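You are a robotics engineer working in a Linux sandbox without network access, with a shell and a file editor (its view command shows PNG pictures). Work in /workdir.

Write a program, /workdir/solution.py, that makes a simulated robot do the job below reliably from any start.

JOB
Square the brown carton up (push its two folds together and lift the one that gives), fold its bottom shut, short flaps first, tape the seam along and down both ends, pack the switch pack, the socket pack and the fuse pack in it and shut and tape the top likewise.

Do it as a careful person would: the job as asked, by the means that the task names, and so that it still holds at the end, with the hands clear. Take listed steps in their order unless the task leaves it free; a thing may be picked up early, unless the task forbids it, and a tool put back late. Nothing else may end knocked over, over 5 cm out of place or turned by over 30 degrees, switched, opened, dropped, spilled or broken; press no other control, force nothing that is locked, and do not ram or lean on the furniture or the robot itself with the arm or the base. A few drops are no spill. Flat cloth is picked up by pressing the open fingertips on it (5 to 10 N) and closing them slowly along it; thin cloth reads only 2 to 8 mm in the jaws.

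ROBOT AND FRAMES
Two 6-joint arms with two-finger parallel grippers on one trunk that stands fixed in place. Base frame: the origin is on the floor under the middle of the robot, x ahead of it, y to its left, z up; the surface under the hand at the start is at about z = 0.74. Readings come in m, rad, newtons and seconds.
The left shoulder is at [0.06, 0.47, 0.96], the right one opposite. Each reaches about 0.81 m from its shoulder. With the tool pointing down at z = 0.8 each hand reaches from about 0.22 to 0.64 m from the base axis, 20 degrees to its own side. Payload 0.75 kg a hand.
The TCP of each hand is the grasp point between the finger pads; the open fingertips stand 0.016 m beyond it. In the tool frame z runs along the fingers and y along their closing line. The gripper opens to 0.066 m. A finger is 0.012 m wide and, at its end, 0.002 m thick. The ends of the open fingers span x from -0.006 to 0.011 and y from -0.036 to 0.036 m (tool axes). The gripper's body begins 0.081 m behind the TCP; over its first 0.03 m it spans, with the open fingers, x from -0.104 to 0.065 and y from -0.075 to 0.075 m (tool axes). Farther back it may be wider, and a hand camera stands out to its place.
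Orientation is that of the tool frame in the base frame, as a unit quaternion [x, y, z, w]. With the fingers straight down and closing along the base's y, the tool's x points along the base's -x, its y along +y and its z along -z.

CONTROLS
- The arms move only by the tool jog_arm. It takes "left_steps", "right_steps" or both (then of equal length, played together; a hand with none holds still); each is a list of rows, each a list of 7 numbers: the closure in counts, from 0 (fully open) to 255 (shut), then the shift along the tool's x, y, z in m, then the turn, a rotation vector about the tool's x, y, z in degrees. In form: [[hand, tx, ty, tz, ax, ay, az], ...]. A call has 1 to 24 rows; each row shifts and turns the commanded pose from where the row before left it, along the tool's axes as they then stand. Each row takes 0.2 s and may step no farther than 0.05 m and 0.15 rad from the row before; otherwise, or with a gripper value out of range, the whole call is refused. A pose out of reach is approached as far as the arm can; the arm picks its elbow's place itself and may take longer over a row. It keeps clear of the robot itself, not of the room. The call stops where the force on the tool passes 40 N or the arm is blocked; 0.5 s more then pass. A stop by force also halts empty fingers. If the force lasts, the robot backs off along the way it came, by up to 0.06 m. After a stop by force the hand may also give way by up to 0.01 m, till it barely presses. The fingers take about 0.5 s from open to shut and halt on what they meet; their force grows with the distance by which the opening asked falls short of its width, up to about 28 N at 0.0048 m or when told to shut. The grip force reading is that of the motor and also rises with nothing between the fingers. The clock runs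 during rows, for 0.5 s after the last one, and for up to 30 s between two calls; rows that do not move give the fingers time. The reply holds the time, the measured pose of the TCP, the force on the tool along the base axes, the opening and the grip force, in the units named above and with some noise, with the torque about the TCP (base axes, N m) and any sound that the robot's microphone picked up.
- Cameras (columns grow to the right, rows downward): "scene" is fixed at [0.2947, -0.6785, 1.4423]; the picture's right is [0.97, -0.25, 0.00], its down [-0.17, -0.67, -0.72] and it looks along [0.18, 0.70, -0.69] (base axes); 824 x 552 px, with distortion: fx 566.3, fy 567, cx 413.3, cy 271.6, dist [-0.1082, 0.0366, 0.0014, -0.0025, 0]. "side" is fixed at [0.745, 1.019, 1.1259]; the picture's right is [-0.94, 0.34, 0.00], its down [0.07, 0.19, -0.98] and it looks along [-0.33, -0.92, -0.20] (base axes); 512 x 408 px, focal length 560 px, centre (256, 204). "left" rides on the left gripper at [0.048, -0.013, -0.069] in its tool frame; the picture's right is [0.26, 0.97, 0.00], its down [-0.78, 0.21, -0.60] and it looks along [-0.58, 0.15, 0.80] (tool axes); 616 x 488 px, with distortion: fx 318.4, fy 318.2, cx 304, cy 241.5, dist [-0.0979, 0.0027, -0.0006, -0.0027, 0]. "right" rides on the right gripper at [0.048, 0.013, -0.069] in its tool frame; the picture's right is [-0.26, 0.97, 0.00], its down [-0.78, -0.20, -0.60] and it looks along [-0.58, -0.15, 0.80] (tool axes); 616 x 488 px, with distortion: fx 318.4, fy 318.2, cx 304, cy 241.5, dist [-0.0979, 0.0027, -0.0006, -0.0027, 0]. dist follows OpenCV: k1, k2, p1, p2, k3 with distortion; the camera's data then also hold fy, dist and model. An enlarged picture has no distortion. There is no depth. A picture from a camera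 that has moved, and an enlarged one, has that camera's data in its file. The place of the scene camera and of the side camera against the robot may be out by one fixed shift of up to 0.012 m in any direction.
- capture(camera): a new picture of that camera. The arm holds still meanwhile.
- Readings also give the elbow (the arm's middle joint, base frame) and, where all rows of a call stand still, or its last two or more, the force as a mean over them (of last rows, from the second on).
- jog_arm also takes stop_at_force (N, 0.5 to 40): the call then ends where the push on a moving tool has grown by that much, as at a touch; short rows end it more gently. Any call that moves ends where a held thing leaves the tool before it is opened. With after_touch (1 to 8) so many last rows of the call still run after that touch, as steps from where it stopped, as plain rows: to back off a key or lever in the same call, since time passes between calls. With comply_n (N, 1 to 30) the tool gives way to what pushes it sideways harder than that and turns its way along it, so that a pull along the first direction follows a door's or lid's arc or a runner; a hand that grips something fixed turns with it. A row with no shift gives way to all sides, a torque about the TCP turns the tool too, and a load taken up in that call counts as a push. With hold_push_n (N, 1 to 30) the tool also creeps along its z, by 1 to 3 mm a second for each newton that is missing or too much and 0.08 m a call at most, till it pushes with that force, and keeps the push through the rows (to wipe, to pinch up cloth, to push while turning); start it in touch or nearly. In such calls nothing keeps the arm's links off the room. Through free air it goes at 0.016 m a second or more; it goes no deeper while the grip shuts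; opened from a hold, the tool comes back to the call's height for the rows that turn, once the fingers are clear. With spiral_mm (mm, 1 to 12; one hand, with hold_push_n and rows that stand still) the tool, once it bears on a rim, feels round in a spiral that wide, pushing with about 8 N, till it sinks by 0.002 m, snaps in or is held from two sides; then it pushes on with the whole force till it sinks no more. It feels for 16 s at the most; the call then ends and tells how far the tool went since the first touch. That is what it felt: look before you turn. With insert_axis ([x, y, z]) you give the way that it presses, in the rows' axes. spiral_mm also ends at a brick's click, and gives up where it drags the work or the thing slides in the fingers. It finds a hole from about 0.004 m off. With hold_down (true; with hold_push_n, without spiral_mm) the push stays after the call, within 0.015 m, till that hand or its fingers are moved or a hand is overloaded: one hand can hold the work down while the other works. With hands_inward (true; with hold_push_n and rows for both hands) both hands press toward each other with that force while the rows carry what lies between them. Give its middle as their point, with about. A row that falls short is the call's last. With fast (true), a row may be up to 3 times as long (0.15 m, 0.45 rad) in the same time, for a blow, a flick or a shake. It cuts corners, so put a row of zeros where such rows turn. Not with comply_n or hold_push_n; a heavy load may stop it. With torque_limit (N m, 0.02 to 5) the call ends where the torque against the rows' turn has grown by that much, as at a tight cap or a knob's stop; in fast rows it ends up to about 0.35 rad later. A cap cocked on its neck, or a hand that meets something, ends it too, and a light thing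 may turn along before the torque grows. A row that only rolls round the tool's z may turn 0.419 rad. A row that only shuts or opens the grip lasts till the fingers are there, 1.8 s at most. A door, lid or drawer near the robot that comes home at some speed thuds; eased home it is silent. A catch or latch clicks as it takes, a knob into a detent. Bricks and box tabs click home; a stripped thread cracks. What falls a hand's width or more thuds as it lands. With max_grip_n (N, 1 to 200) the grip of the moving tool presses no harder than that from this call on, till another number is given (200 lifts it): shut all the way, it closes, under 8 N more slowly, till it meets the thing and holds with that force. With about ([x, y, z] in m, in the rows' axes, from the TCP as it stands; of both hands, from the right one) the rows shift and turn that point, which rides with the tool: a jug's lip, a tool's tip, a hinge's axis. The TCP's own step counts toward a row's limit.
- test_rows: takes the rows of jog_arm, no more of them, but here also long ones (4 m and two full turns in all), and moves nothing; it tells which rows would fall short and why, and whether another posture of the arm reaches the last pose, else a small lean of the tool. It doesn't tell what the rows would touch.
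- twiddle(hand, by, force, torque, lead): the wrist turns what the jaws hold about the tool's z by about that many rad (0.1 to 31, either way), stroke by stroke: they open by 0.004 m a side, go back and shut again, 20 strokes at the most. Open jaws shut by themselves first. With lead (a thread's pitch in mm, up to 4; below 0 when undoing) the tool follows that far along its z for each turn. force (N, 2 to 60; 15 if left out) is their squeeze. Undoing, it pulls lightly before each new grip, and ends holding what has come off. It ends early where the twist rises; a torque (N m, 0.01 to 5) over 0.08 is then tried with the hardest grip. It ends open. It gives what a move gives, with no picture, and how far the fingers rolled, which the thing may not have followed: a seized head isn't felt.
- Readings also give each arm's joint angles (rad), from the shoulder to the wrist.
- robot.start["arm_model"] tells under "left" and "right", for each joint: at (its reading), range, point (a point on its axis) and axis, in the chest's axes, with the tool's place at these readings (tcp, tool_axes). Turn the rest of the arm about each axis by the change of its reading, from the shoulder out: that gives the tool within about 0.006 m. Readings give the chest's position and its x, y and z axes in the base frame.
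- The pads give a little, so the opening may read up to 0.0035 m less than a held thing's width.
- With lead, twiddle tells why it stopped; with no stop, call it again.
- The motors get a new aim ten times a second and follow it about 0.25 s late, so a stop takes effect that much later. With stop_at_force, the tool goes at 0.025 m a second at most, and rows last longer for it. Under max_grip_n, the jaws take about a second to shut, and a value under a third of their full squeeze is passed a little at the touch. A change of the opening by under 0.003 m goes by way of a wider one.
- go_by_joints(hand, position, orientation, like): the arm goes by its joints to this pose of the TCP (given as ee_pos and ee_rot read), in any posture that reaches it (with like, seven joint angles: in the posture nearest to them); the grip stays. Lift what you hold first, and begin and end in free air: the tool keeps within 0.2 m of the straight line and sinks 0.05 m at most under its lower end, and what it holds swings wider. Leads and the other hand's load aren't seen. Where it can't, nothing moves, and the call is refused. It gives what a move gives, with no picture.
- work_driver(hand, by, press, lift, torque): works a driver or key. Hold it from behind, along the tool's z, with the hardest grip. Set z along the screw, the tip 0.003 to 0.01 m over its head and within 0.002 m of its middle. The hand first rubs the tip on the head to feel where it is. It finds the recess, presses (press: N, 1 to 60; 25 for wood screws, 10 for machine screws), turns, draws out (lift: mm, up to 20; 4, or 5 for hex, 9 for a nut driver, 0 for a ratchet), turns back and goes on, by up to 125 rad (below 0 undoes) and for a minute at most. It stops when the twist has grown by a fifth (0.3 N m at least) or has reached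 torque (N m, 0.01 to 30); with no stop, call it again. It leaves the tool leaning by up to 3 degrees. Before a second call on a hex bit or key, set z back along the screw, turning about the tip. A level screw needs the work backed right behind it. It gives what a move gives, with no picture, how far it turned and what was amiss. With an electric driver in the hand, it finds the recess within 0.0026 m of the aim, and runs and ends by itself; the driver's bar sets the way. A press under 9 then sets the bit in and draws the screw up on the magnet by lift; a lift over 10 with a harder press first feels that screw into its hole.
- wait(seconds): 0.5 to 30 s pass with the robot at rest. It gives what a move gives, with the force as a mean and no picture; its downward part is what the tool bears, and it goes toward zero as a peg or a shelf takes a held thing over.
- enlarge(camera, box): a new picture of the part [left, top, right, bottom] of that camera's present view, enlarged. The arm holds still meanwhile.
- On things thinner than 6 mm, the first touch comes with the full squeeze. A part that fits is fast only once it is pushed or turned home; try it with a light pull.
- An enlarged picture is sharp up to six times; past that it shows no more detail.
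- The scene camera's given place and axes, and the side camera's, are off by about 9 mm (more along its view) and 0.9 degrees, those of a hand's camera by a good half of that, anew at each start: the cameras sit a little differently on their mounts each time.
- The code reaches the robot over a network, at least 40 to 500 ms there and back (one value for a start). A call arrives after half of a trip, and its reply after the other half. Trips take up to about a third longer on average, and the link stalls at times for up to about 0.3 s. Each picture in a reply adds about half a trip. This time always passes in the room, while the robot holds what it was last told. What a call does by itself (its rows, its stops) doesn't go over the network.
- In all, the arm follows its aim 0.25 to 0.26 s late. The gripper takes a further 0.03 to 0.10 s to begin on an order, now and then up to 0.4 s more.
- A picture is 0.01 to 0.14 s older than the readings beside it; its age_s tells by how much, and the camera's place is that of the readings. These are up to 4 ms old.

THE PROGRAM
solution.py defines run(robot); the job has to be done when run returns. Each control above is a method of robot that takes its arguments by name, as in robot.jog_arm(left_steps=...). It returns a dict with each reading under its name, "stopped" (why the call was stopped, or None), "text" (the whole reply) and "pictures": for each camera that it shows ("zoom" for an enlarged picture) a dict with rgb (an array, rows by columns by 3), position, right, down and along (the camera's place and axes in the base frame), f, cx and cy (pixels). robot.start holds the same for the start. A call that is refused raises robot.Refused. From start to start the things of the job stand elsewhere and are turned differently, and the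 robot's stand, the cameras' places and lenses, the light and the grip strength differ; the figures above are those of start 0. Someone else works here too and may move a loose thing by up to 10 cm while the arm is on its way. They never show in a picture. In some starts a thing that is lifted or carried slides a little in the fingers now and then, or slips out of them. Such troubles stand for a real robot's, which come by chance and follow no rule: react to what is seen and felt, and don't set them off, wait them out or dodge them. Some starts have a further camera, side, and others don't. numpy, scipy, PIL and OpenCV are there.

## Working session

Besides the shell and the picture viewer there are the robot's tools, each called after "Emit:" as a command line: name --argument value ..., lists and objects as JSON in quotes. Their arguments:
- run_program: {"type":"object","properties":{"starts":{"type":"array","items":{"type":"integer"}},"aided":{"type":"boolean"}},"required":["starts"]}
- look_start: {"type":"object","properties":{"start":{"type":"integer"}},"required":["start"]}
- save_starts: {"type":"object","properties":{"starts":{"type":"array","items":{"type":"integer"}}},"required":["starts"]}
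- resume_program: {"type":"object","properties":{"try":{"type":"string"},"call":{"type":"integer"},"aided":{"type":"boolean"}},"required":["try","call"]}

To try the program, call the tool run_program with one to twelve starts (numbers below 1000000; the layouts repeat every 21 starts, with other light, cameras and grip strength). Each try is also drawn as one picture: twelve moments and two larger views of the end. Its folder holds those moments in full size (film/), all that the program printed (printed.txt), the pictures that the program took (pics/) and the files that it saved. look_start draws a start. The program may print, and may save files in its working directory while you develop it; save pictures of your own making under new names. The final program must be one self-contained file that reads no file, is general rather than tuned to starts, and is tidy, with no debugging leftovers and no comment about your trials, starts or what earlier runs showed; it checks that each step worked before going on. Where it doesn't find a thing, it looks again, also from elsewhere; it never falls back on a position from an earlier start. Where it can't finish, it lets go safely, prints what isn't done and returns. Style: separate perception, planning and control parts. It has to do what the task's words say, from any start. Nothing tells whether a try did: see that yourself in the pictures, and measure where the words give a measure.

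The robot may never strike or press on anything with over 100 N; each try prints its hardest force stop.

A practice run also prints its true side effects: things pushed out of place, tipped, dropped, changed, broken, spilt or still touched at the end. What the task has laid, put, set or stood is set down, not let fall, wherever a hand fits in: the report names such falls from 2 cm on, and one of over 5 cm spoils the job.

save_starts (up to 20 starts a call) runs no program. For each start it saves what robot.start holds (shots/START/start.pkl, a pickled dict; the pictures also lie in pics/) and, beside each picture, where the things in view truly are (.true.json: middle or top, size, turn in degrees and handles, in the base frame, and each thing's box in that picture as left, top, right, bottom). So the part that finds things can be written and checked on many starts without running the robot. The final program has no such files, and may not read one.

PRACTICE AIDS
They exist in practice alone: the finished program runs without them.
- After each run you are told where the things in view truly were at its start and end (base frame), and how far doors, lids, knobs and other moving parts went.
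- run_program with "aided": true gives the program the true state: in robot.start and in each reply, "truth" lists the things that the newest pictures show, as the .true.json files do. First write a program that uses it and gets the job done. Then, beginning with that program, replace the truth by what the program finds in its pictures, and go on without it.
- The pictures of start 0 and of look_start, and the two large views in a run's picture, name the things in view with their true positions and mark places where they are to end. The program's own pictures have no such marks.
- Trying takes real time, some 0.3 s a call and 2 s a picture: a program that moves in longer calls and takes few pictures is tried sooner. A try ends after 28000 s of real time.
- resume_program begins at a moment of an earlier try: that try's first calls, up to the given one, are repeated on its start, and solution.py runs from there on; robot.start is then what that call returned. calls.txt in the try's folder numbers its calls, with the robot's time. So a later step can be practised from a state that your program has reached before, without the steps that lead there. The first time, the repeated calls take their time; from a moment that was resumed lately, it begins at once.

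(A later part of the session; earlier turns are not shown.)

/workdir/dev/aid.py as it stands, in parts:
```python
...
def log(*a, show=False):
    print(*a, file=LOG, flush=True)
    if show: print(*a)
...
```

Emit:
run_program --starts '[22,23,32,15]' --aided true

```text
start 22: the program ran to its end; ended at 1301 s after 595 calls; force stops 0; side effects: none; picture: runs/076_start22/film.png
truly, at the start (base frame, m): brown carton middle [0.306, -0.127, 0.742], turned -64.0 degrees; switch pack middle [0.352, 0.118, 0.757], turned 29.0 degrees; brown carton inside top [0.266, -0.147, 0.818], turned -64.0 degrees; socket pack middle [0.492, 0.094, 0.759], turned 74.0 degrees; fuse pack middle [0.589, 0.018, 0.757], turned -109.0 degrees; brown carton back wall middle [0.371, -0.263, 0.751], turned to 178.0 degrees (shut 90.0, open 0.0); brown carton back top flap middle [0.451, -0.224, 0.751], turned to 0.0 degrees (shut 90.0, open 0.0); brown carton right wall middle [0.386, -0.295, 0.744], turned to 2.0 degrees (shut 90.0, open 0.0); brown carton right top flap middle [0.463, -0.258, 0.744], turned to -0.0 degrees (shut 90.0, open 0.0); brown carton back bottom flap middle [0.291, -0.301, 0.751], turned to 0.0 degrees (shut 90.0, open 0.0); brown carton front top flap middle [0.387, -0.089, 0.742], turned to 0.0 degrees (shut 90.0, open 0.0); brown carton left wall middle [0.291, -0.096, 0.748], turned to 2.0 degrees (shut 90.0, open 0.0); brown carton left top flap middle [0.368, -0.059, 0.748], turned to 0.0 degrees (shut 90.0, open 0.0); brown carton right bottom flap middle [0.309, -0.331, 0.744], turned to -0.0 degrees (shut 90.0, open 0.0); brown carton front bottom flap middle [0.226, -0.166, 0.742], turned to 0.0 degrees (shut 90.0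, open 0.0); brown carton left bottom flap middle [0.215, -0.132, 0.748], turned to 0.0 degrees (shut 90.0, open 0.0)
truly, at the end (base frame, m): brown carton middle [0.437, -0.014, 0.792], turned -44.0 degrees; switch pack middle [0.419, -0.106, 0.764], turned 139.0 degrees; brown carton inside top [0.384, -0.07, 0.748], turned -44.0 degrees; socket pack middle [0.419, -0.108, 0.8], turned 140.0 degrees; fuse pack middle [0.343, -0.028, 0.764], turned -43.0 degrees
truly, parts that move: brown carton back wall turns from 90 (shut) to 0 (open) degrees: 178 at the start, 45 to 178 on the way, 90.7 at the end; brown carton back top flap turns from 90 (shut) to 0 (open) degrees: 0 at the start, -34.4 to 90.3 on the way, 90 at the end; brown carton right wall turns from 90 (shut) to 0 (open) degrees: 2 at the start, 2 to 135 on the way, 89.3 at the end; brown carton right top flap turns from 90 (shut) to 0 (open) degrees: -0 at the start, -103.1 to 104.3 on the way, 89.8 at the end; brown carton back bottom flap turns from 90 (shut) to 0 (open) degrees: 0 at the start, -1.4 to 90.3 on the way, 90 at the end; brown carton front top flap turns from 90 (shut) to 0 (open) degrees: 0 at the start, -31 to 90.3 on the way, 90.2 at the end; brown carton left wall turns from 90 (shut) to 0 (open) degrees: 2 at the start, 2 to 135 on the way, 89.3 at the end; brown carton left top flap turns from 90 (shut) to 0 (open) degrees: 0 at the start, -101.3 to 97.1 on the way, 89.8 at the end
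== 0 look the table over @0 0s (339 -196 746) y-64 h-0 u0 c2 (0 -0 0 0)
40 see survey n16 q[] 9s shift [-0.001  0.     0.103] err (0 0 0 -0 -0 1 -0 0 -0 -1) (-0 -0 -0 -1 -0)
== 1 square the carton up @41 55s (339 -196 746) y-64 h-0 u0 c2 (0 -0 0 0)
== 2 stand the carton bottom up @106 125s (351 -150 819) y-92 h-0 u0 c92 (-0 -0 0 0)
== 3 fold the bottom shut @121 142s (381 -86 866) y-38 h-90 u0 c87 (-0 -0 0 0)
== 4 tape the bottom @158 183s (385 -84 866) y-36 h-90 u0 c89 (90 90 52 52)
  strip |rrr|r|rrrr|rrrrrr|r|||r||||r|||||s (-23 0 -2) lateral -10 4
== 5 stand the carton on its bottom @235 285s (384 -82 866) y-36 h-90 u0 c89 (90 90 90 90)
== 6 open the top flaps wide @250 303s (385 -68 792) y-45 h90 u0 c91 (-0 0 1 1)
== 7 pack the switch pack @287 335s (385 -69 792) y-46 h90 u-0 c91 (-59 -60 -17 -15)
== 8 pack the socket pack @364 416s (385 -69 792) y-46 h90 u-0 c91 (-59 -60 -17 -15)
== 9 pack the fuse pack @393 451s (385 -69 792) y-46 h90 u-0 c91 (-59 -60 -17 -15)
== 10 fold the top shut @427 485s (385 -69 792) y-46 h90 u-0 c91 (-59 -60 -17 -15)
457 ['tuck:2331', 'fold_top'] STOP stopped in row 2 (right hand): the held thing left the tool; the commanded pose is now the measured one
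== 11 tape the top @500 567s (382 -73 792) y-48 h90 u-0 c91 (88 88 51 52)
  strip |rrr|r|rrrr|rrrrrr|r||||r||||r|||sr|s (-17 0 -2) lateral -7 7
end @593 (385 -71 792) y-44 h90 u-0 c91 (90 90 90 90)

start 23: the program ran to its end; ended at 553 s after 251 calls; force stops 0; side effects: none; picture: runs/076_start23/film.png
truly, at the start (base frame, m): brown carton middle [0.447, -0.16, 0.742], turned -66.0 degrees; switch pack middle [0.461, 0.164, 0.757], turned -152.0 degrees; brown carton inside top [0.406, -0.178, 0.818], turned -66.0 degrees; socket pack middle [0.637, 0.156, 0.759], turned -32.0 degrees; fuse pack middle [0.525, 0.036, 0.757], turned 87.0 degrees; brown carton left bottom flap middle [0.355, -0.162, 0.748], turned to 0.0 degrees (shut 90.0, open 0.0); brown carton front bottom flap middle [0.366, -0.196, 0.742], turned to 0.0 degrees (shut 90.0, open 0.0); brown carton left wall middle [0.433, -0.128, 0.748], turned to 2.0 degrees (shut 90.0, open 0.0); brown carton back bottom flap middle [0.427, -0.333, 0.751], turned to 0.0 degrees (shut 90.0, open 0.0); brown carton back wall middle [0.508, -0.297, 0.751], turned to 178.0 degrees (shut 90.0, open 0.0); brown carton right bottom flap middle [0.445, -0.363, 0.744], turned to -0.0 degrees (shut 90.0, open 0.0); brown carton left top flap middle [0.51, -0.093, 0.748], turned to 0.0 degrees (shut 90.0, open 0.0); brown carton front top flap middle [0.528, -0.124, 0.742], turned to 0.0 degrees (shut 90.0, open 0.0); brown carton right wall middle [0.522, -0.329, 0.744], turned to 2.0 degrees (shut 90.0, open 0.0); brown carton back top flap middle [0.589, -0.261, 0.751], turned to 0.0 degrees (shut 90.0, open 0.0); brown carton right top flap middle [0.6, -0.294, 0.744], turned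 to -0.0 degrees (shut 90.0, open 0.0)
truly, at the end (base frame, m): brown carton middle [0.438, -0.011, 0.742], turned -89.0 degrees; switch pack middle [0.338, 0.184, 0.757], turned -154.0 degrees; brown carton inside top [0.394, -0.012, 0.818], turned -89.0 degrees; socket pack middle [0.649, 0.169, 0.759], turned -48.0 degrees; fuse pack middle [0.557, 0.192, 0.757], turned 132.0 degrees
truly, parts that move: brown carton left bottom flap turns from 90 (shut) to 0 (open) degrees: 0 at the start, -0.1 to 0 on the way, -0 at the end; brown carton front bottom flap turns from 90 (shut) to 0 (open) degrees: 0 at the start, 0 to 0.4 on the way, 0.3 at the end; brown carton left wall turns from 90 (shut) to 0 (open) degrees: 2 at the start, 2 to 5.8 on the way, 2 at the end; brown carton back bottom flap turns from 90 (shut) to 0 (open) degrees: 0 at the start, 0 to 0.2 on the way, 0.2 at the end; brown carton back wall turns from 90 (shut) to 0 (open) degrees: 178 at the start, 174.2 to 178 on the way, 178 at the end; brown carton right bottom flap turns from 90 (shut) to 0 (open) degrees: -0 at the start, -0 to 0.2 on the way, 0.1 at the end; brown carton left top flap turns from 90 (shut) to 0 (open) degrees: 0 at the start, -0.1 to 0 on the way, -0 at the end; brown carton front top flap turns from 90 (shut) to 0 (open) degrees: 0 at the start, 0 to 0.1 on the way, 0 at the end
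== 0 look the table over @0 0s (477 -229 746) y-66 h-0 u0 c2 (0 -0 0 0)
40 see survey n16 q[] 9s shift [ 0.008 -0.001 -0.039] err (-1 -1 1 1 0 0 0 -0 -0 0) (-1 -0 0 -1 -0)
== 1 square the carton up @41 60s (478 -228 746) y-66 h-0 u0 c2 (0 -0 0 0)
176 ['push_folds:2193', 'square'] STOP stopped in row 7 (left hand): the arm was blocked; the commanded pose is now the measured one
192 ['push_folds:2193', 'square'] STOP stopped in row 5 (left hand): the arm was blocked; the commanded pose is now the measured one
TROUBLE Failure('the carton does not stay square') [('square', 2172)]
end @249 (440 -86 746) y-89 h-0 u0 c2 (-0 0 0 0)

start 32: the program ran to its end; ended at 1176 s after 562 calls; force stops 0; side effects: none; picture: runs/076_start32/film.png
truly, at the start (base frame, m): brown carton middle [0.431, -0.031, 0.742], turned -110.0 degrees; switch pack middle [0.415, 0.175, 0.757], turned -99.0 degrees; brown carton inside top [0.389, -0.016, 0.818], turned -110.0 degrees; socket pack middle [0.676, 0.199, 0.759], turned 5.0 degrees; fuse pack middle [0.656, 0.091, 0.757], turned -177.0 degrees; brown carton back bottom flap middle [0.297, -0.142, 0.751], turned to 0.0 degrees (shut 90.0, open 0.0); brown carton front bottom flap middle [0.348, -0.001, 0.742], turned to 0.0 degrees (shut 90.0, open 0.0); brown carton left bottom flap middle [0.363, 0.031, 0.748], turned to 0.0 degrees (shut 90.0, open 0.0); brown carton back wall middle [0.381, -0.172, 0.751], turned to 178.0 degrees (shut 90.0, open 0.0); brown carton left wall middle [0.443, 0.002, 0.748], turned to 2.0 degrees (shut 90.0, open 0.0); brown carton right bottom flap middle [0.289, -0.177, 0.744], turned to -0.0 degrees (shut 90.0, open 0.0); brown carton right wall middle [0.369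, -0.206, 0.744], turned to 2.0 degrees (shut 90.0, open 0.0); brown carton back top flap middle [0.464, -0.202, 0.751], turned to 0.0 degrees (shut 90.0, open 0.0); brown carton front top flap middle [0.515, -0.061, 0.742], turned to 0.0 degrees (shut 90.0, open 0.0); brown carton left top flap middle [0.523, -0.027, 0.748], turned to 0.0 degrees (shut 90.0, open 0.0); brown carton right top flap middle [0.449, -0.234, 0.744], turned to -0.0 degrees (shut 90.0, open 0.0)
truly, at the end (base frame, m): brown carton middle [0.431, -0.009, 0.792], turned -44.0 degrees; switch pack middle [0.42, -0.092, 0.764], turned -41.0 degrees; brown carton inside top [0.378, -0.065, 0.748], turned -44.0 degrees; socket pack middle [0.425, -0.093, 0.8], turned -41.0 degrees; fuse pack middle [0.339, -0.024, 0.764], turned 136.0 degrees
truly, parts that move: brown carton back bottom flap turns from 90 (shut) to 0 (open) degrees: 0 at the start, -1.5 to 90.3 on the way, 90 at the end; brown carton front bottom flap turns from 90 (shut) to 0 (open) degrees: 0 at the start, -1.5 to 90.3 on the way, 90 at the end; brown carton left bottom flap turns from 90 (shut) to 0 (open) degrees: 0 at the start, 0 to 150.4 on the way, 89.7 at the end; brown carton back wall turns from 90 (shut) to 0 (open) degrees: 178 at the start, 45 to 178 on the way, 91.5 at the end; brown carton left wall turns from 90 (shut) to 0 (open) degrees: 2 at the start, 2 to 135 on the way, 88.5 at the end; brown carton right bottom flap turns from 90 (shut) to 0 (open) degrees: -0 at the start, -0 to 148.6 on the way, 89.7 at the end; brown carton right wall turns from 90 (shut) to 0 (open) degrees: 2 at the start, 2 to 135 on the way, 88.5 at the end; brown carton back top flap turns from 90 (shut) to 0 (open) degrees: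 0 at the start, -31.6 to 90.3 on the way, 90 at the end
== 0 look the table over @0 0s (406 -103 746) y-110 h-0 u-0 c2 (0 -0 0 0)
40 see survey n16 q[] 9s shift [ 0.005 -0.003 -0.02 ] err (-0 0 1 1 1 -0 -1 -1 -1 -1) (0 0 -1 0 -1)
== 1 square the carton up @41 55s (406 -103 746) y-110 h-0 u0 c2 (0 -0 0 0)
== 2 stand the carton bottom up @98 119s (373 -113 819) y-98 h-0 u0 c92 (-0 -0 0 0)
== 3 fold the bottom shut @113 136s (375 -85 866) y-37 h-90 u0 c87 (-0 -0 0 0)
== 4 tape the bottom @150 176s (375 -84 866) y-35 h-90 u0 c88 (90 89 52 52)
  SNAG the tape does not take |rr (126 -6 -11) (17 0 0) true(124 -5 -9) p77 axle(-1 -0)
  strip |rrr|r|rrrr|rrrr||||r||r|||||||s (-20 0 3) lateral -14 -5
== 5 stand the carton on its bottom @249 300s (374 -82 866) y-35 h-90 u0 c88 (90 90 90 90)
== 6 open the top flaps wide @265 321s (369 -72 792) y-45 h90 u0 c92 (-0 -0 1 1)
283 see carton n2 q[0.78] 1s err (1 2) -0.2 c1 (-0 4 15 4) BAD
== 7 pack the switch pack @301 349s (364 -71 792) y-47 h90 u-0 c92 (-59 -60 -16 -16)
== 8 pack the socket pack @327 382s (366 -70 792) y-48 h90 u-0 c92 (-59 -60 -16 -15)
== 9 pack the fuse pack @383 442s (366 -70 792) y-48 h90 u-0 c92 (-59 -60 -16 -15)
== 10 fold the top shut @404 466s (366 -69 792) y-48 h90 u0 c92 (-59 -60 -16 -15)
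431 ['tuck:2331', 'fold_top'] STOP stopped in row 2 (right hand): the held thing left the tool; the commanded pose is now the measured one
== 11 tape the top @473 537s (362 -75 792) y-51 h90 u-0 c92 (88 88 51 52)
  strip |rrr||rrrr|rrrrrrr|r|||r|||r|||sr|s (-14 0 6) lateral -13 -1
end @560 (380 -66 792) y-44 h90 u-0 c92 (90 90 90 90)

start 15: the program ran to its end; ended at 1241 s after 525 calls; force stops 0; side effects: none; picture: runs/076_start15/film.png
truly, at the start (base frame, m): brown carton middle [0.373, -0.151, 0.742], turned -87.0 degrees; switch pack middle [0.343, 0.049, 0.757], turned -156.0 degrees; brown carton inside top [0.328, -0.153, 0.818], turned -87.0 degrees; socket pack middle [0.6, 0.036, 0.759], turned 21.0 degrees; fuse pack middle [0.458, 0.089, 0.757], turned -103.0 degrees; brown carton back wall middle [0.382, -0.3, 0.751], turned to 178.0 degrees (shut 90.0, open 0.0); brown carton left wall middle [0.371, -0.116, 0.748], turned to 2.0 degrees (shut 90.0, open 0.0); brown carton front bottom flap middle [0.284, -0.156, 0.742], turned to 0.0 degrees (shut 90.0, open 0.0); brown carton back bottom flap middle [0.293, -0.305, 0.751], turned to 0.0 degrees (shut 90.0, open 0.0); brown carton left bottom flap middle [0.286, -0.12, 0.748], turned to 0.0 degrees (shut 90.0, open 0.0); brown carton front top flap middle [0.462, -0.145, 0.742], turned to 0.0 degrees (shut 90.0, open 0.0); brown carton left top flap middle [0.456, -0.111, 0.748], turned to 0.0 degrees (shut 90.0, open 0.0); brown carton back top flap middle [0.47, -0.295, 0.751], turned to 0.0 degrees (shut 90.0, open 0.0); red tape gun middle [0.503, -0.471, 0.769], turned 12.0 degrees
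truly, at the end (base frame, m): brown carton middle [0.436, -0.015, 0.792], turned -45.0 degrees; switch pack middle [0.422, -0.105, 0.764], turned -44.0 degrees; brown carton inside top [0.382, -0.069, 0.748], turned -45.0 degrees; socket pack middle [0.426, -0.101, 0.8], turned -43.0 degrees; fuse pack middle [0.344, -0.03, 0.764], turned -44.0 degrees
truly, parts that move: brown carton back wall turns from 90 (shut) to 0 (open) degrees: 178 at the start, 45 to 178 on the way, 91.4 at the end; brown carton left wall turns from 90 (shut) to 0 (open) degrees: 2 at the start, 2 to 135 on the way, 88.6 at the end; brown carton front bottom flap turns from 90 (shut) to 0 (open) degrees: 0 at the start, -1.4 to 90.3 on the way, 90 at the end; brown carton back bottom flap turns from 90 (shut) to 0 (open) degrees: 0 at the start, -1.7 to 90.4 on the way, 90 at the end; brown carton left bottom flap turns from 90 (shut) to 0 (open) degrees: 0 at the start, 0 to 150.3 on the way, 89.7 at the end; brown carton front top flap turns from 90 (shut) to 0 (open) degrees: 0 at the start, -31.3 to 90.3 on the way, 90.2 at the end; brown carton left top flap turns from 90 (shut) to 0 (open) degrees: 0 at the start, -102.8 to 99 on the way, 89.8 at the end; brown carton back top flap turns from 90 (shut) to 0 (open) degrees: 0 at the start, -31.7 to 90.3 on the way, 90 at the end
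== 0 look the table over @0 0s (378 -226 746) y-87 h-0 u-0 c2 (0 0 0 0)
40 see survey n16 q[] 9s shift [-0.     0.002  0.477] err (-0 -0 0 0 -1 0 0 -0 0 -0) (-0 -0 0 0 0)
== 1 square the carton up @41 58s (378 -226 746) y-87 h-0 u-0 c2 (0 0 0 0)
== 2 stand the carton bottom up @97 124s (355 -235 819) y-95 h-0 u0 c92 (0 -0 0 0)
== 3 fold the bottom shut @112 143s (381 -90 866) y-38 h-90 u0 c87 (0 -0 0 0)
== 4 tape the bottom @149 183s (386 -88 866) y-35 h-90 u0 c88 (91 89 52 52)
  strip |rrr||rrrr|rrrrrr|r|r||r|||||r||||s (-6 0 7) lateral -6 1
== 5 stand the carton on its bottom @227 295s (385 -85 866) y-35 h-90 u0 c88 (90 90 90 90)
== 6 open the top flaps wide @242 315s (387 -69 792) y-44 h90 u-0 c92 (-0 -0 1 1)
== 7 pack the switch pack @279 348s (385 -70 792) y-46 h90 u-0 c92 (-60 -60 -16 -16)
== 8 pack the socket pack @300 378s (384 -71 792) y-45 h90 u-0 c92 (-60 -60 -16 -15)
== 9 pack the fuse pack @326 413s (384 -71 792) y-45 h90 u-0 c92 (-60 -60 -16 -15)
== 10 fold the top shut @353 446s (384 -71 792) y-45 h90 u-0 c92 (-60 -60 -16 -15)
== 11 tape the top @422 516s (381 -77 792) y-48 h90 u-0 c92 (88 88 51 52)
  strip |rrr||rrr|rrrrrrr|r|||r|r||||r|s (-8 0 3) lateral -7 4
end @523 (383 -71 792) y-45 h90 u-0 c91 (90 90 90 90)
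```

```bash
cd /workdir && grep "push_folds:21[89]\|make_room\|see carton\|STOP" runs/076_start23/log.txt | grep -v "begin\|capt" | cut -c1-170 | sed 's/jog_ //; s/<square//; s/ (.[0-9 -]*)$//; s/h-*0 u-*0//' | awk '!/slide:208[0-9]/' | head -70; sed -n 2186,2196p runs/076_start23/solution.py
```

```text
58 t153 slide:2090<make_room L4(433 -107 751) F(-4 8 12) w30 R4(516 -304 752) F(-3 -0 15) w30 | (478 -228 746) y-66  c2
59 t156 slide:2091<make_room L10(443 -85 751) F(6 -12 3) w30 R10(450 -300 753) F(12 3 3) w29 | (442 -217 746) y-87  c2
60 t157 slide:2093<make_room L1(442 -84 752) F(7 -9 -2) w30 R1(448 -299 753) F(7 3 2) w30 | (440 -217 746) y-87  c2
61 t160 slide:2094<make_room L8(442 -83 808) F(1 0 -5) w30 R8(448 -299 811) F(1 -1 -4) w30 | (439 -217 746) y-87  c2
65 see carton n2 q[0.98] 1s err (0 1) -0.1 c0 (0 0 -0 0) 
68 t176 push_folds:2188 L4(440 -19 751) F(-8 7 3) w0 R4(456 -419 750) F(-7 2 3) w10 | (439 -217 746) y-87  c2
69 t178 push_folds:2189 L3(439 -23 745) F(-8 9 4) w0 R3(456 -416 744) F(2 -0 3) w10 | (439 -217 746) y-87  c2
70 t180 push_folds:2190 L6(433 -40 747) F(-8 10 4) w0 R6(455 -400 745) F(8 -2 -5) w10 | (440 -209 746) y-87  c2
71 t181 push_folds:2190 L3(434 -41 746) F(-6 9 10) w0 R3(456 -400 743) F(0 -3 10) w10 | (440 -209 746) y-87  c2
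72 t183 push_folds:2191 L4(394 -80 755) F(-6 7 2) w0 R4(449 -369 744) F(3 -10 13) w11 | (436 -177 746) y-88  c2
73 t186 push_folds:2193 L11(395 -83 758) F(3 -2 -1) w0 R11(441 -349 772) F(6 -0 -5) w11 | (435 -162 746) y-89  c2
74 t189 push_folds:2194 L10(420 -58 750) F(-3 2 1) w0 R10(448 -364 812) F(-1 0 -6) w11 | (435 -162 746) y-89  c2
75 t193 push_folds:2196 L15(437 -21 748) F(9 -10 -4) w0 R15(456 -418 750) F(-7 2 4) w11 | (446 -139 746) y-91  c2
76 t195 push_folds:2197 L4(439 -17 797) F(0 0 -5) w0 R4(457 -419 802) F(-1 1 -4) w11 | (446 -139 746) y-91  c2
80 see carton n2 q[0.94] 1s err (0 2) -0.5 c0 (0 0 -0 0) 
100 t239 push_folds:2188 L4(461 63 749) F(-9 6 3) w0 R4(446 -340 751) F(-7 -1 4) w12 | (445 -140 746) y-91  c2
101 t240 push_folds:2189 L3(459 57 744) F(-8 6 4) w0 R3(447 -337 744) F(-6 -1 4) w12 | (445 -140 746) y-91  c2
102 t242 push_folds:2190 L6(456 41 747) F(-8 8 4) w0 R6(447 -323 745) F(-4 -2 3) w12 | (446 -132 747) y-92  c2
103 t244 push_folds:2190 L3(456 39 746) F(-8 9 11) w0 R3(447 -323 744) F(-7 -5 11) w12 | (446 -132 746) y-92  c2
104 t246 push_folds:2191 L4(406 -14 753) F(-7 7 2) w0 R4(429 -276 746) F(-3 -2 3) w12 | (444 -85 748) y-94  c2
105 t249 push_folds:2193 L11(408 -16 755) F(2 -2 -1) w0 R11(428 -273 776) F(5 -1 -6) w12 | (443 -85 746) y-94  c2
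106 t252 push_folds:2194 L10(441 19 749) F(-1 1 4) w0 R10(440 -288 813) F(-2 -2 -5) w12 | (443 -85 746) y-94  c2
107 t256 push_folds:2196 L15(456 59 748) F(8 -7 -4) w0 R15(445 -340 750) F(2 1 4) w12 | (445 -68 746) y-97  c2
108 t257 push_folds:2197 L4(459 62 798) F(1 -0 -5) w0 R4(446 -340 802) F(-1 0 -6) w12 | (445 -68 746) y-97  c2
112 see carton n2 q[0.97] 1s err (0 2) -0.1 c0 (0 0 -0 0) 
117 t275 slide:2090<make_room L4(469 68 750) F(-7 8 13) w30 R4(443 -146 752) F(-3 -3 15) w30 | (445 -68 746) y-97  c2
118 t279 slide:2091<make_room L16(442 -37 751) F(-5 14 10) w30 R16(446 -254 752) F(6 7 6) w30 | (439 -174 746) y-89  c2
119 t280 slide:2093<make_room L1(442 -38 751) F(-5 11 6) w30 R1(445 -254 753) F(3 3 -0) w30 | (438 -175 746) y-89  c2
120 t283 slide:2094<make_room L8(436 -43 808) F(2 -1 -6) w30 R8(444 -256 809) F(-2 0 -5) w30 | (437 -176 746) y-89  c2
124 see carton n2 q[0.85] 1s err (-0 -2) -0.4 c0 (0 0 -0 0) 
128 t300 push_folds:2188 L4(441 20 750) F(-8 7 3) w0 R4(446 -381 752) F(-6 1 4) w15 | (437 -175 746) y-89  c2
129 t302 push_folds:2189 L3(443 17 745) F(-7 8 5) w0 R3(447 -376 747) F(-6 0 4) w15 | (437 -175 746) y-89  c2
130 t304 push_folds:2190 L6(439 1 747) F(-8 8 3) w0 R6(443 -363 745) F(0 -1 3) w14 | (436 -170 746) y-90  c2
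131 t306 push_folds:2190 L3(440 -1 746) F(-6 7 10) w0 R3(443 -363 744) F(-4 -3 12) w14 | (436 -170 746) y-90  c2
132 t308 push_folds:2191 L4(391 -48 753) F(-3 5 0) w0 R4(433 -320 745) F(1 -2 4) w14 | (434 -127 746) y-92  c2
133 t311 push_folds:2193 L11(392 -52 757) F(1 -0 -2) w0 R11(427 -308 775) F(7 -0 -6) w14 | (433 -120 746) y-93  c2
134 t314 push_folds:2194 L10(425 -20 749) F(0 0 1) w0 R10(439 -327 813) F(-2 -1 -5) w14 | (433 -120 746) y-93  c2
135 t317 push_folds:2196 L14(440 19 749) F(7 -8 -4) w0 R14(446 -380 751) F(-7 0 4) w14 | (443 -92 746) y-96  c2
136 t319 push_folds:2197 L4(441 22 799) F(0 0 -5) w0 R4(445 -380 803) F(-2 1 -5) w14 | (443 -92 746) y-96  c2
140 see carton n2 q[0.97] 1s err (0 2) -0.2 c0 (0 -0 -0 0) 
171 t391 push_folds:2188 L4(472 109 749) F(-9 4 4) w0 R4(427 -291 751) F(-6 -1 4) w9 | (443 -91 746) y-96  c2
172 t392 push_folds:2189 L3(471 104 743) F(-7 5 3) w0 R3(429 -287 745) F(-6 -1 5) w9 | (443 -91 746) y-96  c2
173 t395 push_folds:2190 L6(471 94 743) F(-9 10 5) w0 R6(431 -279 745) F(-8 -7 4) w8 | (444 -90 746) y-96  c2
174 t396 push_folds:2190 L3(471 94 741) F(-4 9 10) w0 R3(432 -279 745) F(-10 -10 13) w8 | (445 -90 746) y-96  c2
175 t398 push_folds:2191 L4(471 95 741) F(1 25 7) w0 R4(434 -278 744) F(-4 -25 6) w4 | (446 -90 746) y-96  c2
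176 t400 push_folds:2193 L11(472 94 741) F(0 -1 1) w0 R11(434 -279 758) F(-1 -2 0) w9 | (447 -90 754) y-96 h-0 u1 c6
176 ['push_folds:2193', 'square'] STOP stopped in row 7 (left hand): the arm was blocked; the commanded pose is now the measured one
177 t402 push_folds:2196 L4(475 105 758) F(10 -6 -4) w0 R4(432 -288 756) F(2 2 3) w9 | (447 -90 746) y-96  c2
178 t404 push_folds:2197 L4(475 105 813) F(1 -1 -5) w0 R4(434 -288 808) F(-2 0 -5) w9 | (447 -90 746) y-96  c2
182 see carton n2 q[0.9] 1s err (-0 2) -0.1 c0 (0 -0 -0 0) 
187 t420 push_folds:2188 L4(475 107 751) F(-7 4 3) w0 R4(434 -291 752) F(-6 -1 5) w11 | (447 -90 746) y-96  c2
188 t421 push_folds:2189 L3(475 104 743) F(-8 6 5) w0 R3(435 -287 745) F(-5 -2 4) w11 | (447 -90 746) y-96  c2
189 t423 push_folds:2190 L6(474 95 744) F(-9 11 5) w0 R6(437 -279 746) F(-9 -7 6) w10 | (450 -89 746) y-96  c2
190 t425 push_folds:2190 L3(477 95 743) F(-1 6 9) w0 R3(437 -280 743) F(-8 -10 14) w10 | (450 -90 746) y-96  c2
191 t426 push_folds:2191 L4(476 95 741) F(-4 28 6) w0 R4(438 -279 743) F(-8 -25 8) w7 | (451 -90 746) y-96  c2
192 t428 push_folds:2193 L11(476 95 742) F(1 0 0) w0 R11(439 -280 750) F(-1 -0 3) w11 | (452 -89 749) y-96  c4
192 ['push_folds:2193', 'square'] STOP stopped in row 5 (left hand): the arm was blocked; the commanded pose is now the measured one
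193 t430 push_folds:2196 L4(478 106 758) F(10 -6 -6) w0 R4(437 -288 755) F(8 3 -6) w11 | (452 -89 746) y-96  c2
194 t432 push_folds:2197 L4(480 105 811) F(-0 -0 -5) w0 R4(437 -289 808) F(-2 1 -6) w11 | (452 -89 746) y-96  c2
198 see carton n2 q[0.91] 1s err (-0 2) -0.1 c0 (0 -0 -0 0) 
203 t447 push_folds:2188 L4(481 107 750) F(-8 5 4) w0 R4(439 -290 751) F(-5 -1 4) w16 | (452 -89 746) y-96  c2
204 t449 push_folds:2189 L3(480 104 744) F(-8 6 4) w0 R3(440 -287 745) F(-6 -2 4) w16 | (452 -89 746) y-96  c2
205 t451 push_folds:2190 L6(476 88 747) F(-8 6 4) w0 R6(441 -278 745) F(-9 -7 6) w15 | (453 -85 746) y-96  c2
206 t452 push_folds:2190 L3(477 85 746) F(-2 5 8) w0 R3(442 -277 745) F(-6 -6 12) w15 | (454 -84 746) y-96  c2
207 t454 push_folds:2191 L4(433 35 750) F(-8 6 4) w0 R4(425 -237 747) F(-3 -1 1) w16 | (445 -45 746) y-96  c2
208 t457 push_folds:2193 L11(432 33 751) F(-7 4 2) w0 R11(425 -229 780) F(-1 -0 -5) w16 | (444 -45 746) y-95  c2
209 t460 push_folds:2194 L10(451 53 749) F(-1 -3 5) w0 R10(434 -239 814) F(-2 -0 -6) w16 | (447 -40 746) y-95  c2
210 t464 push_folds:2196 L15(475 106 748) F(10 -7 -5) w0 R15(438 -290 751) F(2 1 4) w16 | (453 -25 746) y-97  c2
211 t466 push_folds:2197 L4(479 109 798) F(0 -1 -5) w0 R4(437 -289 803) F(-2 -0 -6) w16 | (453 -25 746) y-97  c2
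215 see carton n2 q[0.97] 1s err (1 2) -0.3 c0 (0 -0 -0 -0) 

        self.begin(plans)
        mover.follow(above, 0.015)
        mover.follow(beside, 0.003)
        stopped = (mover.follow(touching, 0.002, squeeze=3) or mover.follow(seated, hold=2, push=down, squeeze=4)
                   or mover.follow(seated, hold=3, push=down, squeeze=force))
        flat = span()
        stopped = (stopped or mover.follow(stage(plans, 3), 0.003, push=left_down, squeeze=force)
                   or mover.follow(stage(plans, 4), 0.005, push=left_down, squeeze=min(force, 10)))
        if stopped or carton.corner < 10 and flat - span() < 0.005:
            mover.follow(above, 0.005)
```

```bash
cd /workdir && cat > dev/rl.sh <<'E'
#!/bin/bash
# roller log of a run: goal, believed place, true place, pitch, give, aside, sounds
grep -h "roller\|run_strip\|see held\|SNAG\|strip " /workdir/runs/$1*/log.txt | python3 -c "
import sys,re
h=''
for l in sys.stdin:
    if 'run_strip' in l and 'jog_' in l: m=re.search(r'R\d+\(.*?\) F(\(.*?\))',l); h+=(' F'+m[1] if m else '')+(' '+l.split('heard:')[1].strip() if 'heard:' in l else '')
    elif 'roller' in l: print(re.sub(r'axle\(.*?\) ','',l.strip()[7:]).replace('0.','.'),h); h=''
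    else: print(l.strip()[:120])
"
E
chmod +x dev/rl.sh; dev/rl.sh 076_start32 | head -48
```

```text
165 see held n2 q[0.77] 1s (-0 3 -3)(-1 11 -1)
(.147, -.05, 85) (147 -4 -51) true(143 -3 -47) p85 give (0 0 0) aside -7  F(1 -1 -1)
(.147, -.05, 85) (146 -6 -53) true(141 -4 -49) p86 give (0 0 0) aside -7  F(12 6 -0)
(.106, -.05, 85) (126 -11 -52) true(124 -8 -50) p82 give (2 0 0) aside -4  F(14 3 -2)
(.097, -.05, 85) (126 -7 -53) true(125 -6 -51) p77 give (16 0 0) aside -1  F(14 2 -1) F(14 2 -2) F(12 0 -3)
(.098, -.036, 85) (126 -6 -39) true(124 -4 -38) p77 give (16 0 0) aside -1  F(-3 -8 -9) rip
(.098, -.022, 85) (126 -6 -24) true(123 -4 -22) p78 give (16 0 0) aside -1  F(-5 -9 -10)
(.098, -.008, 85) (126 -6 -11) true(124 -5 -9) p77 give (17 0 0) aside -1  F(-3 -9 -10) rip
SNAG the tape does not take |rr (126 -6 -11) (17 0 0) true(124 -5 -9) p77 axle(-1 -0)
188 see held n2 q[0.68] 1s (1 -3 -9)(-3 9 1)
(.147, -.05, 85) (147 -10 -51) true(141 -9 -45) p87 give (0 0 0) aside -12  F(2 0 -1)
(.147, -.05, 85) (145 -10 -53) true(138 -9 -47) p88 give (0 0 0) aside -12  F(11 5 -1)
(.106, -.05, 85) (126 -14 -52) true(125 -12 -47) p84 give (1 0 0) aside -10  F(14 2 -1)
(.097, -.05, 85) (126 -12 -53) true(123 -11 -49) p80 give (13 0 0) aside -7  F(13 1 -1) F(15 2 -2) rip F(15 1 -1)
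(.098, -.036, 85) (126 -12 -39) true(124 -12 -35) p80 give (13 0 0) aside -6  F(-4 -9 -9) rip
(.098, -.022, 85) (126 -10 -23) true(124 -10 -20) p80 give (13 0 0) aside -6  F(-4 -8 -10)
(.098, -.008, 85) (126 -11 -10) true(123 -9 -6) p81 give (13 0 0) aside -6  F(-5 -9 -10) rip
(.092, .002, 85) (106 -5 4) true(117 -4 8) p81 give (0 0 0) aside -10  F(-6 -7 -9) rip
(.096, .009, 85) (102 -8 10) true(107 -7 13) p83 give (0 0 0) aside -12  F(1 1 -7)
(.094, .005, 83) (95 -8 12) true(87 -6 14) p86 give (0 0 2) aside -14  F(10 5 4)
(.082, .003, 77) (87 -7 12) true(77 -5 14) p80 give (0 0 2) aside -17  F(8 6 4) rip
(.068, .003, 72) (73 -10 12) true(63 -7 14) p75 give (0 0 1) aside -17  F(7 6 4) rip
(.05, .002, 70) (56 -11 12) true(47 -9 14) p72 give (0 0 1) aside -17  F(7 6 5) rip
(.028, .002, 70) (35 -12 12) true(28 -10 14) p71 give (0 0 1) aside -17  F(1 -2 -1) rip
(0, .001, 65) (7 -8 12) true(2 -9 14) p66 give (0 0 1) aside -19  F(-2 -7 -1) rip
(-.03, 0, 60) (-23 -10 12) true(-30 -11 14) p61 give (0 0 1) aside -19  F(0 -7 -1) rip, rip
(-.06, -.001, 52) (-52 -12 12) true(-58 -13 12) p53 give (0 0 1) aside -19  F(1 -6 0) rip
(-.09, -.002, 45) (-82 -12 12) true(-84 -14 13) p44 give (0 0 3) aside -18  F(1 -10 -1)
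(-.107, -.002, 42) (-98 -12 11) true(-97 -13 13) p40 give (0 0 3) aside -17  F(2 -10 -0)
(-.121, 0, 40) (-121 -15 4) true(-131 -17 -2) p43 give (0 0 3) aside -15  rip F(1 -8 -6)
(-.14, -.007, 37) (-139 -15 -7) true(-148 -15 -12) p40 give (0 0 3) aside -12  F(2 -13 -8)
(-.112, -.007, 36) (-126 -10 -13) true(-130 -10 -28) p44 give (-16 0 3) aside -10  F(-3 16 -3) F(-5 15 -3) F(-5 15 -2) F(-4 16 -3)
(-.105, -.007, 35) (-126 -11 -14) true(-129 -10 -32) p45 give (-19 0 3) aside -10  F(-5 16 -3) rip
(-.105, -.012, 35) (-126 -11 -19) true(-130 -7 -37) p45 give (-20 0 3) aside -10  F(-5 16 -2)
(-.105, -.017, 35) (-126 -11 -24) true(-130 -8 -42) p45 give (-20 0 3) aside -10  F(-6 7 -1) rip
(-.105, -.022, 35) (-126 -11 -27) true(-129 -7 -44) p45 give (-20 0 3) aside -10  F(-4 2 0)
(-.105, -.027, 35) (-126 -11 -31) true(-129 -8 -49) p45 give (-20 0 3) aside -10  F(-4 4 -0)
(-.105, -.032, 35) (-126 -11 -36) true(-129 -8 -53) p45 give (-20 0 3) aside -10  F(-4 4 -0)
(-.105, -.037, 35) (-126 -11 -42) true(-129 -8 -59) p45 give (-20 0 3) aside -10  F(-5 3 0)
(-.105, -.042, 35) (-126 -11 -47) true(-129 -7 -64) p45 give (-20 0 3) aside -9  F(-5 4 -1)
(-.105, -.047, 35) (-126 -10 -52) true(-129 -8 -69) p45 give (-20 0 3) aside -10  F(-5 4 0)
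(-.126, -.046, 60) (-139 -7 -45) true(-148 -5 -53) p69 give (-20 0 3) aside -13  F(-2 13 -0) snap
(-.16, -.04, 62) (-160 -12 -41) true(-169 -8 -47) p71 give (-20 0 3) aside -12  F(-0 -11 -7)
(-.165, .07, 66) (-167 -11 69) true(-174 -6 65) p75 give (-20 0 3) aside -12  F(-3 -12 -12)
strip |rrr|r|rrrr|rrrr||||r||r|||||||s (-20 0 3) lateral -14 -5
316 see held n2 q[0.78] 0s (-0 1 1)(0 0 -0) err(2 1 -3) err(0 0 -2)
370 see held n2 q[0.63] 0s (3 1 -3)(-1 -1 -1) err(-3 5 -0) err(-1 1 -1)
393 see held n2 q[0.36] 0s (1 -2 -3)(-1 -0 0) err(1 2 -0) err(-1 1 -3)
```

```bash
cd /workdir; python3 - <<'E'
import glob,re
for f in sorted(glob.glob('runs/0[67]*/log.txt')):
    L=[l for l in open(f) if 'push_folds:' in l and ' L' in l and ' R' in l and 'jog_' in l and 'STOP' not in l]
    if not L or '076_start23' in f: continue
    o=[]
    for l in L[1:7]:
        m=re.findall(r'[LR]\d+\((.*?)\) F\((.*?)\) w(\d+)',l); c=re.search(r' c(\d+)',l)
        o.append('%s/%s'%(m[0][0].split()[2][1:],m[1][0].split()[2][1:])+' F%s c%s'%(m[0][1].split()[1],c and c[1]))
    print(f[5:-8],re.search(r'\| (\(.*?\) y-\d+)',L[0])[1],' | '.join(o))
E
```

```text
060_start19 (367 -164 745) y-87 40/39 F12 c2 | 40/45 F-5 c2 | 41/04 F7 c2 | 40/65 F3 c2 | 54/61 F4 c2 | 40/40 F11 c2
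060_start4 (426 -113 745) y-73 40/44 F11 c2 | 40/48 F-4 c2 | 40/11 F2 c27 | 40/90 F2 c78 | 40/80 F5 c121 | 60/64 F-5 c128
063_start11 (406 -101 746) y-110 39/42 F7 c2 | 39/42 F-6 c2 | 43/45 F-4 c2 | 46/61 F-4 c5 | 48/50 F3 c2 | 12/06 F0 c2
063_start16 (340 -191 746) y-85 40/45 F15 c2 | 40/45 F16 c2 | 41/46 F25 c2 | 41/73 F28 c12 | 40/16 F17 c30 | 48/91 F0 c89
063_start19 (368 -164 746) y-87 40/43 F12 c2 | 41/43 F13 c2 | 41/43 F23 c2 | 41/72 F21 c13 | 40/16 F13 c30 | 47/90 F-0 c88
063_start3 (437 -55 746) y-83 41/57 F9 c2 | 40/58 F15 c2 | 45/62 F4 c2 | 46/74 F1 c2 | 44/13 F-2 c2 | 43/60 F-2 c2
073_start11 (406 -101 746) y-110 45/45 F6 c2 | 45/44 F10 c2 | 42/43 F6 c2 | 42/42 F-1 c2 | 59/55 F-6 c2 | 12/08 F-2 c2
073_start18 (421 -93 746) y-76 42/46 F4 c2 | 42/42 F13 c2 | 42/41 F14 c2 | 42/42 F25 c2 | 42/73 F23 c14 | 42/16 F14 c32
073_start3 (370 -19 746) y-87 44/46 F4 c2 | 43/47 F10 c2 | 43/45 F12 c2 | 43/46 F26 c2 | 43/73 F27 c12 | 43/15 F13 c30
073_start9 (369 -223 746) y-87 44/44 F8 c2 | 45/44 F16 c2 | 45/42 F13 c2 | 45/42 F26 c2 | 44/72 F29 c2 | 43/15 F18 c2
074_start21 (347 -123 746) y-93 42/47 F4 c2 | 43/47 F12 c2 | 43/46 F12 c2 | 43/47 F32 c2 | 43/72 F26 c12 | 42/15 F14 c29
074_start32 (363 -99 746) y-102 44/45 F6 c2 | 44/44 F11 c2 | 42/43 F9 c2 | 42/43 F28 c2 | 42/73 F27 c13 | 41/15 F14 c31
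076_start15 (352 -224 746) y-95 44/49 F8 c2 | 44/46 F17 c2 | 44/45 F13 c2 | 44/44 F33 c2 | 44/74 F32 c13 | 43/17 F16 c30
076_start22 (355 -143 746) y-92 43/46 F5 c2 | 45/45 F13 c2 | 42/45 F11 c2 | 42/44 F29 c2 | 42/73 F23 c12 | 42/16 F13 c30
076_start32 (372 -100 746) y-97 43/43 F5 c2 | 45/44 F10 c2 | 42/43 F7 c2 | 42/43 F32 c2 | 42/72 F28 c13 | 41/16 F14 c32
```

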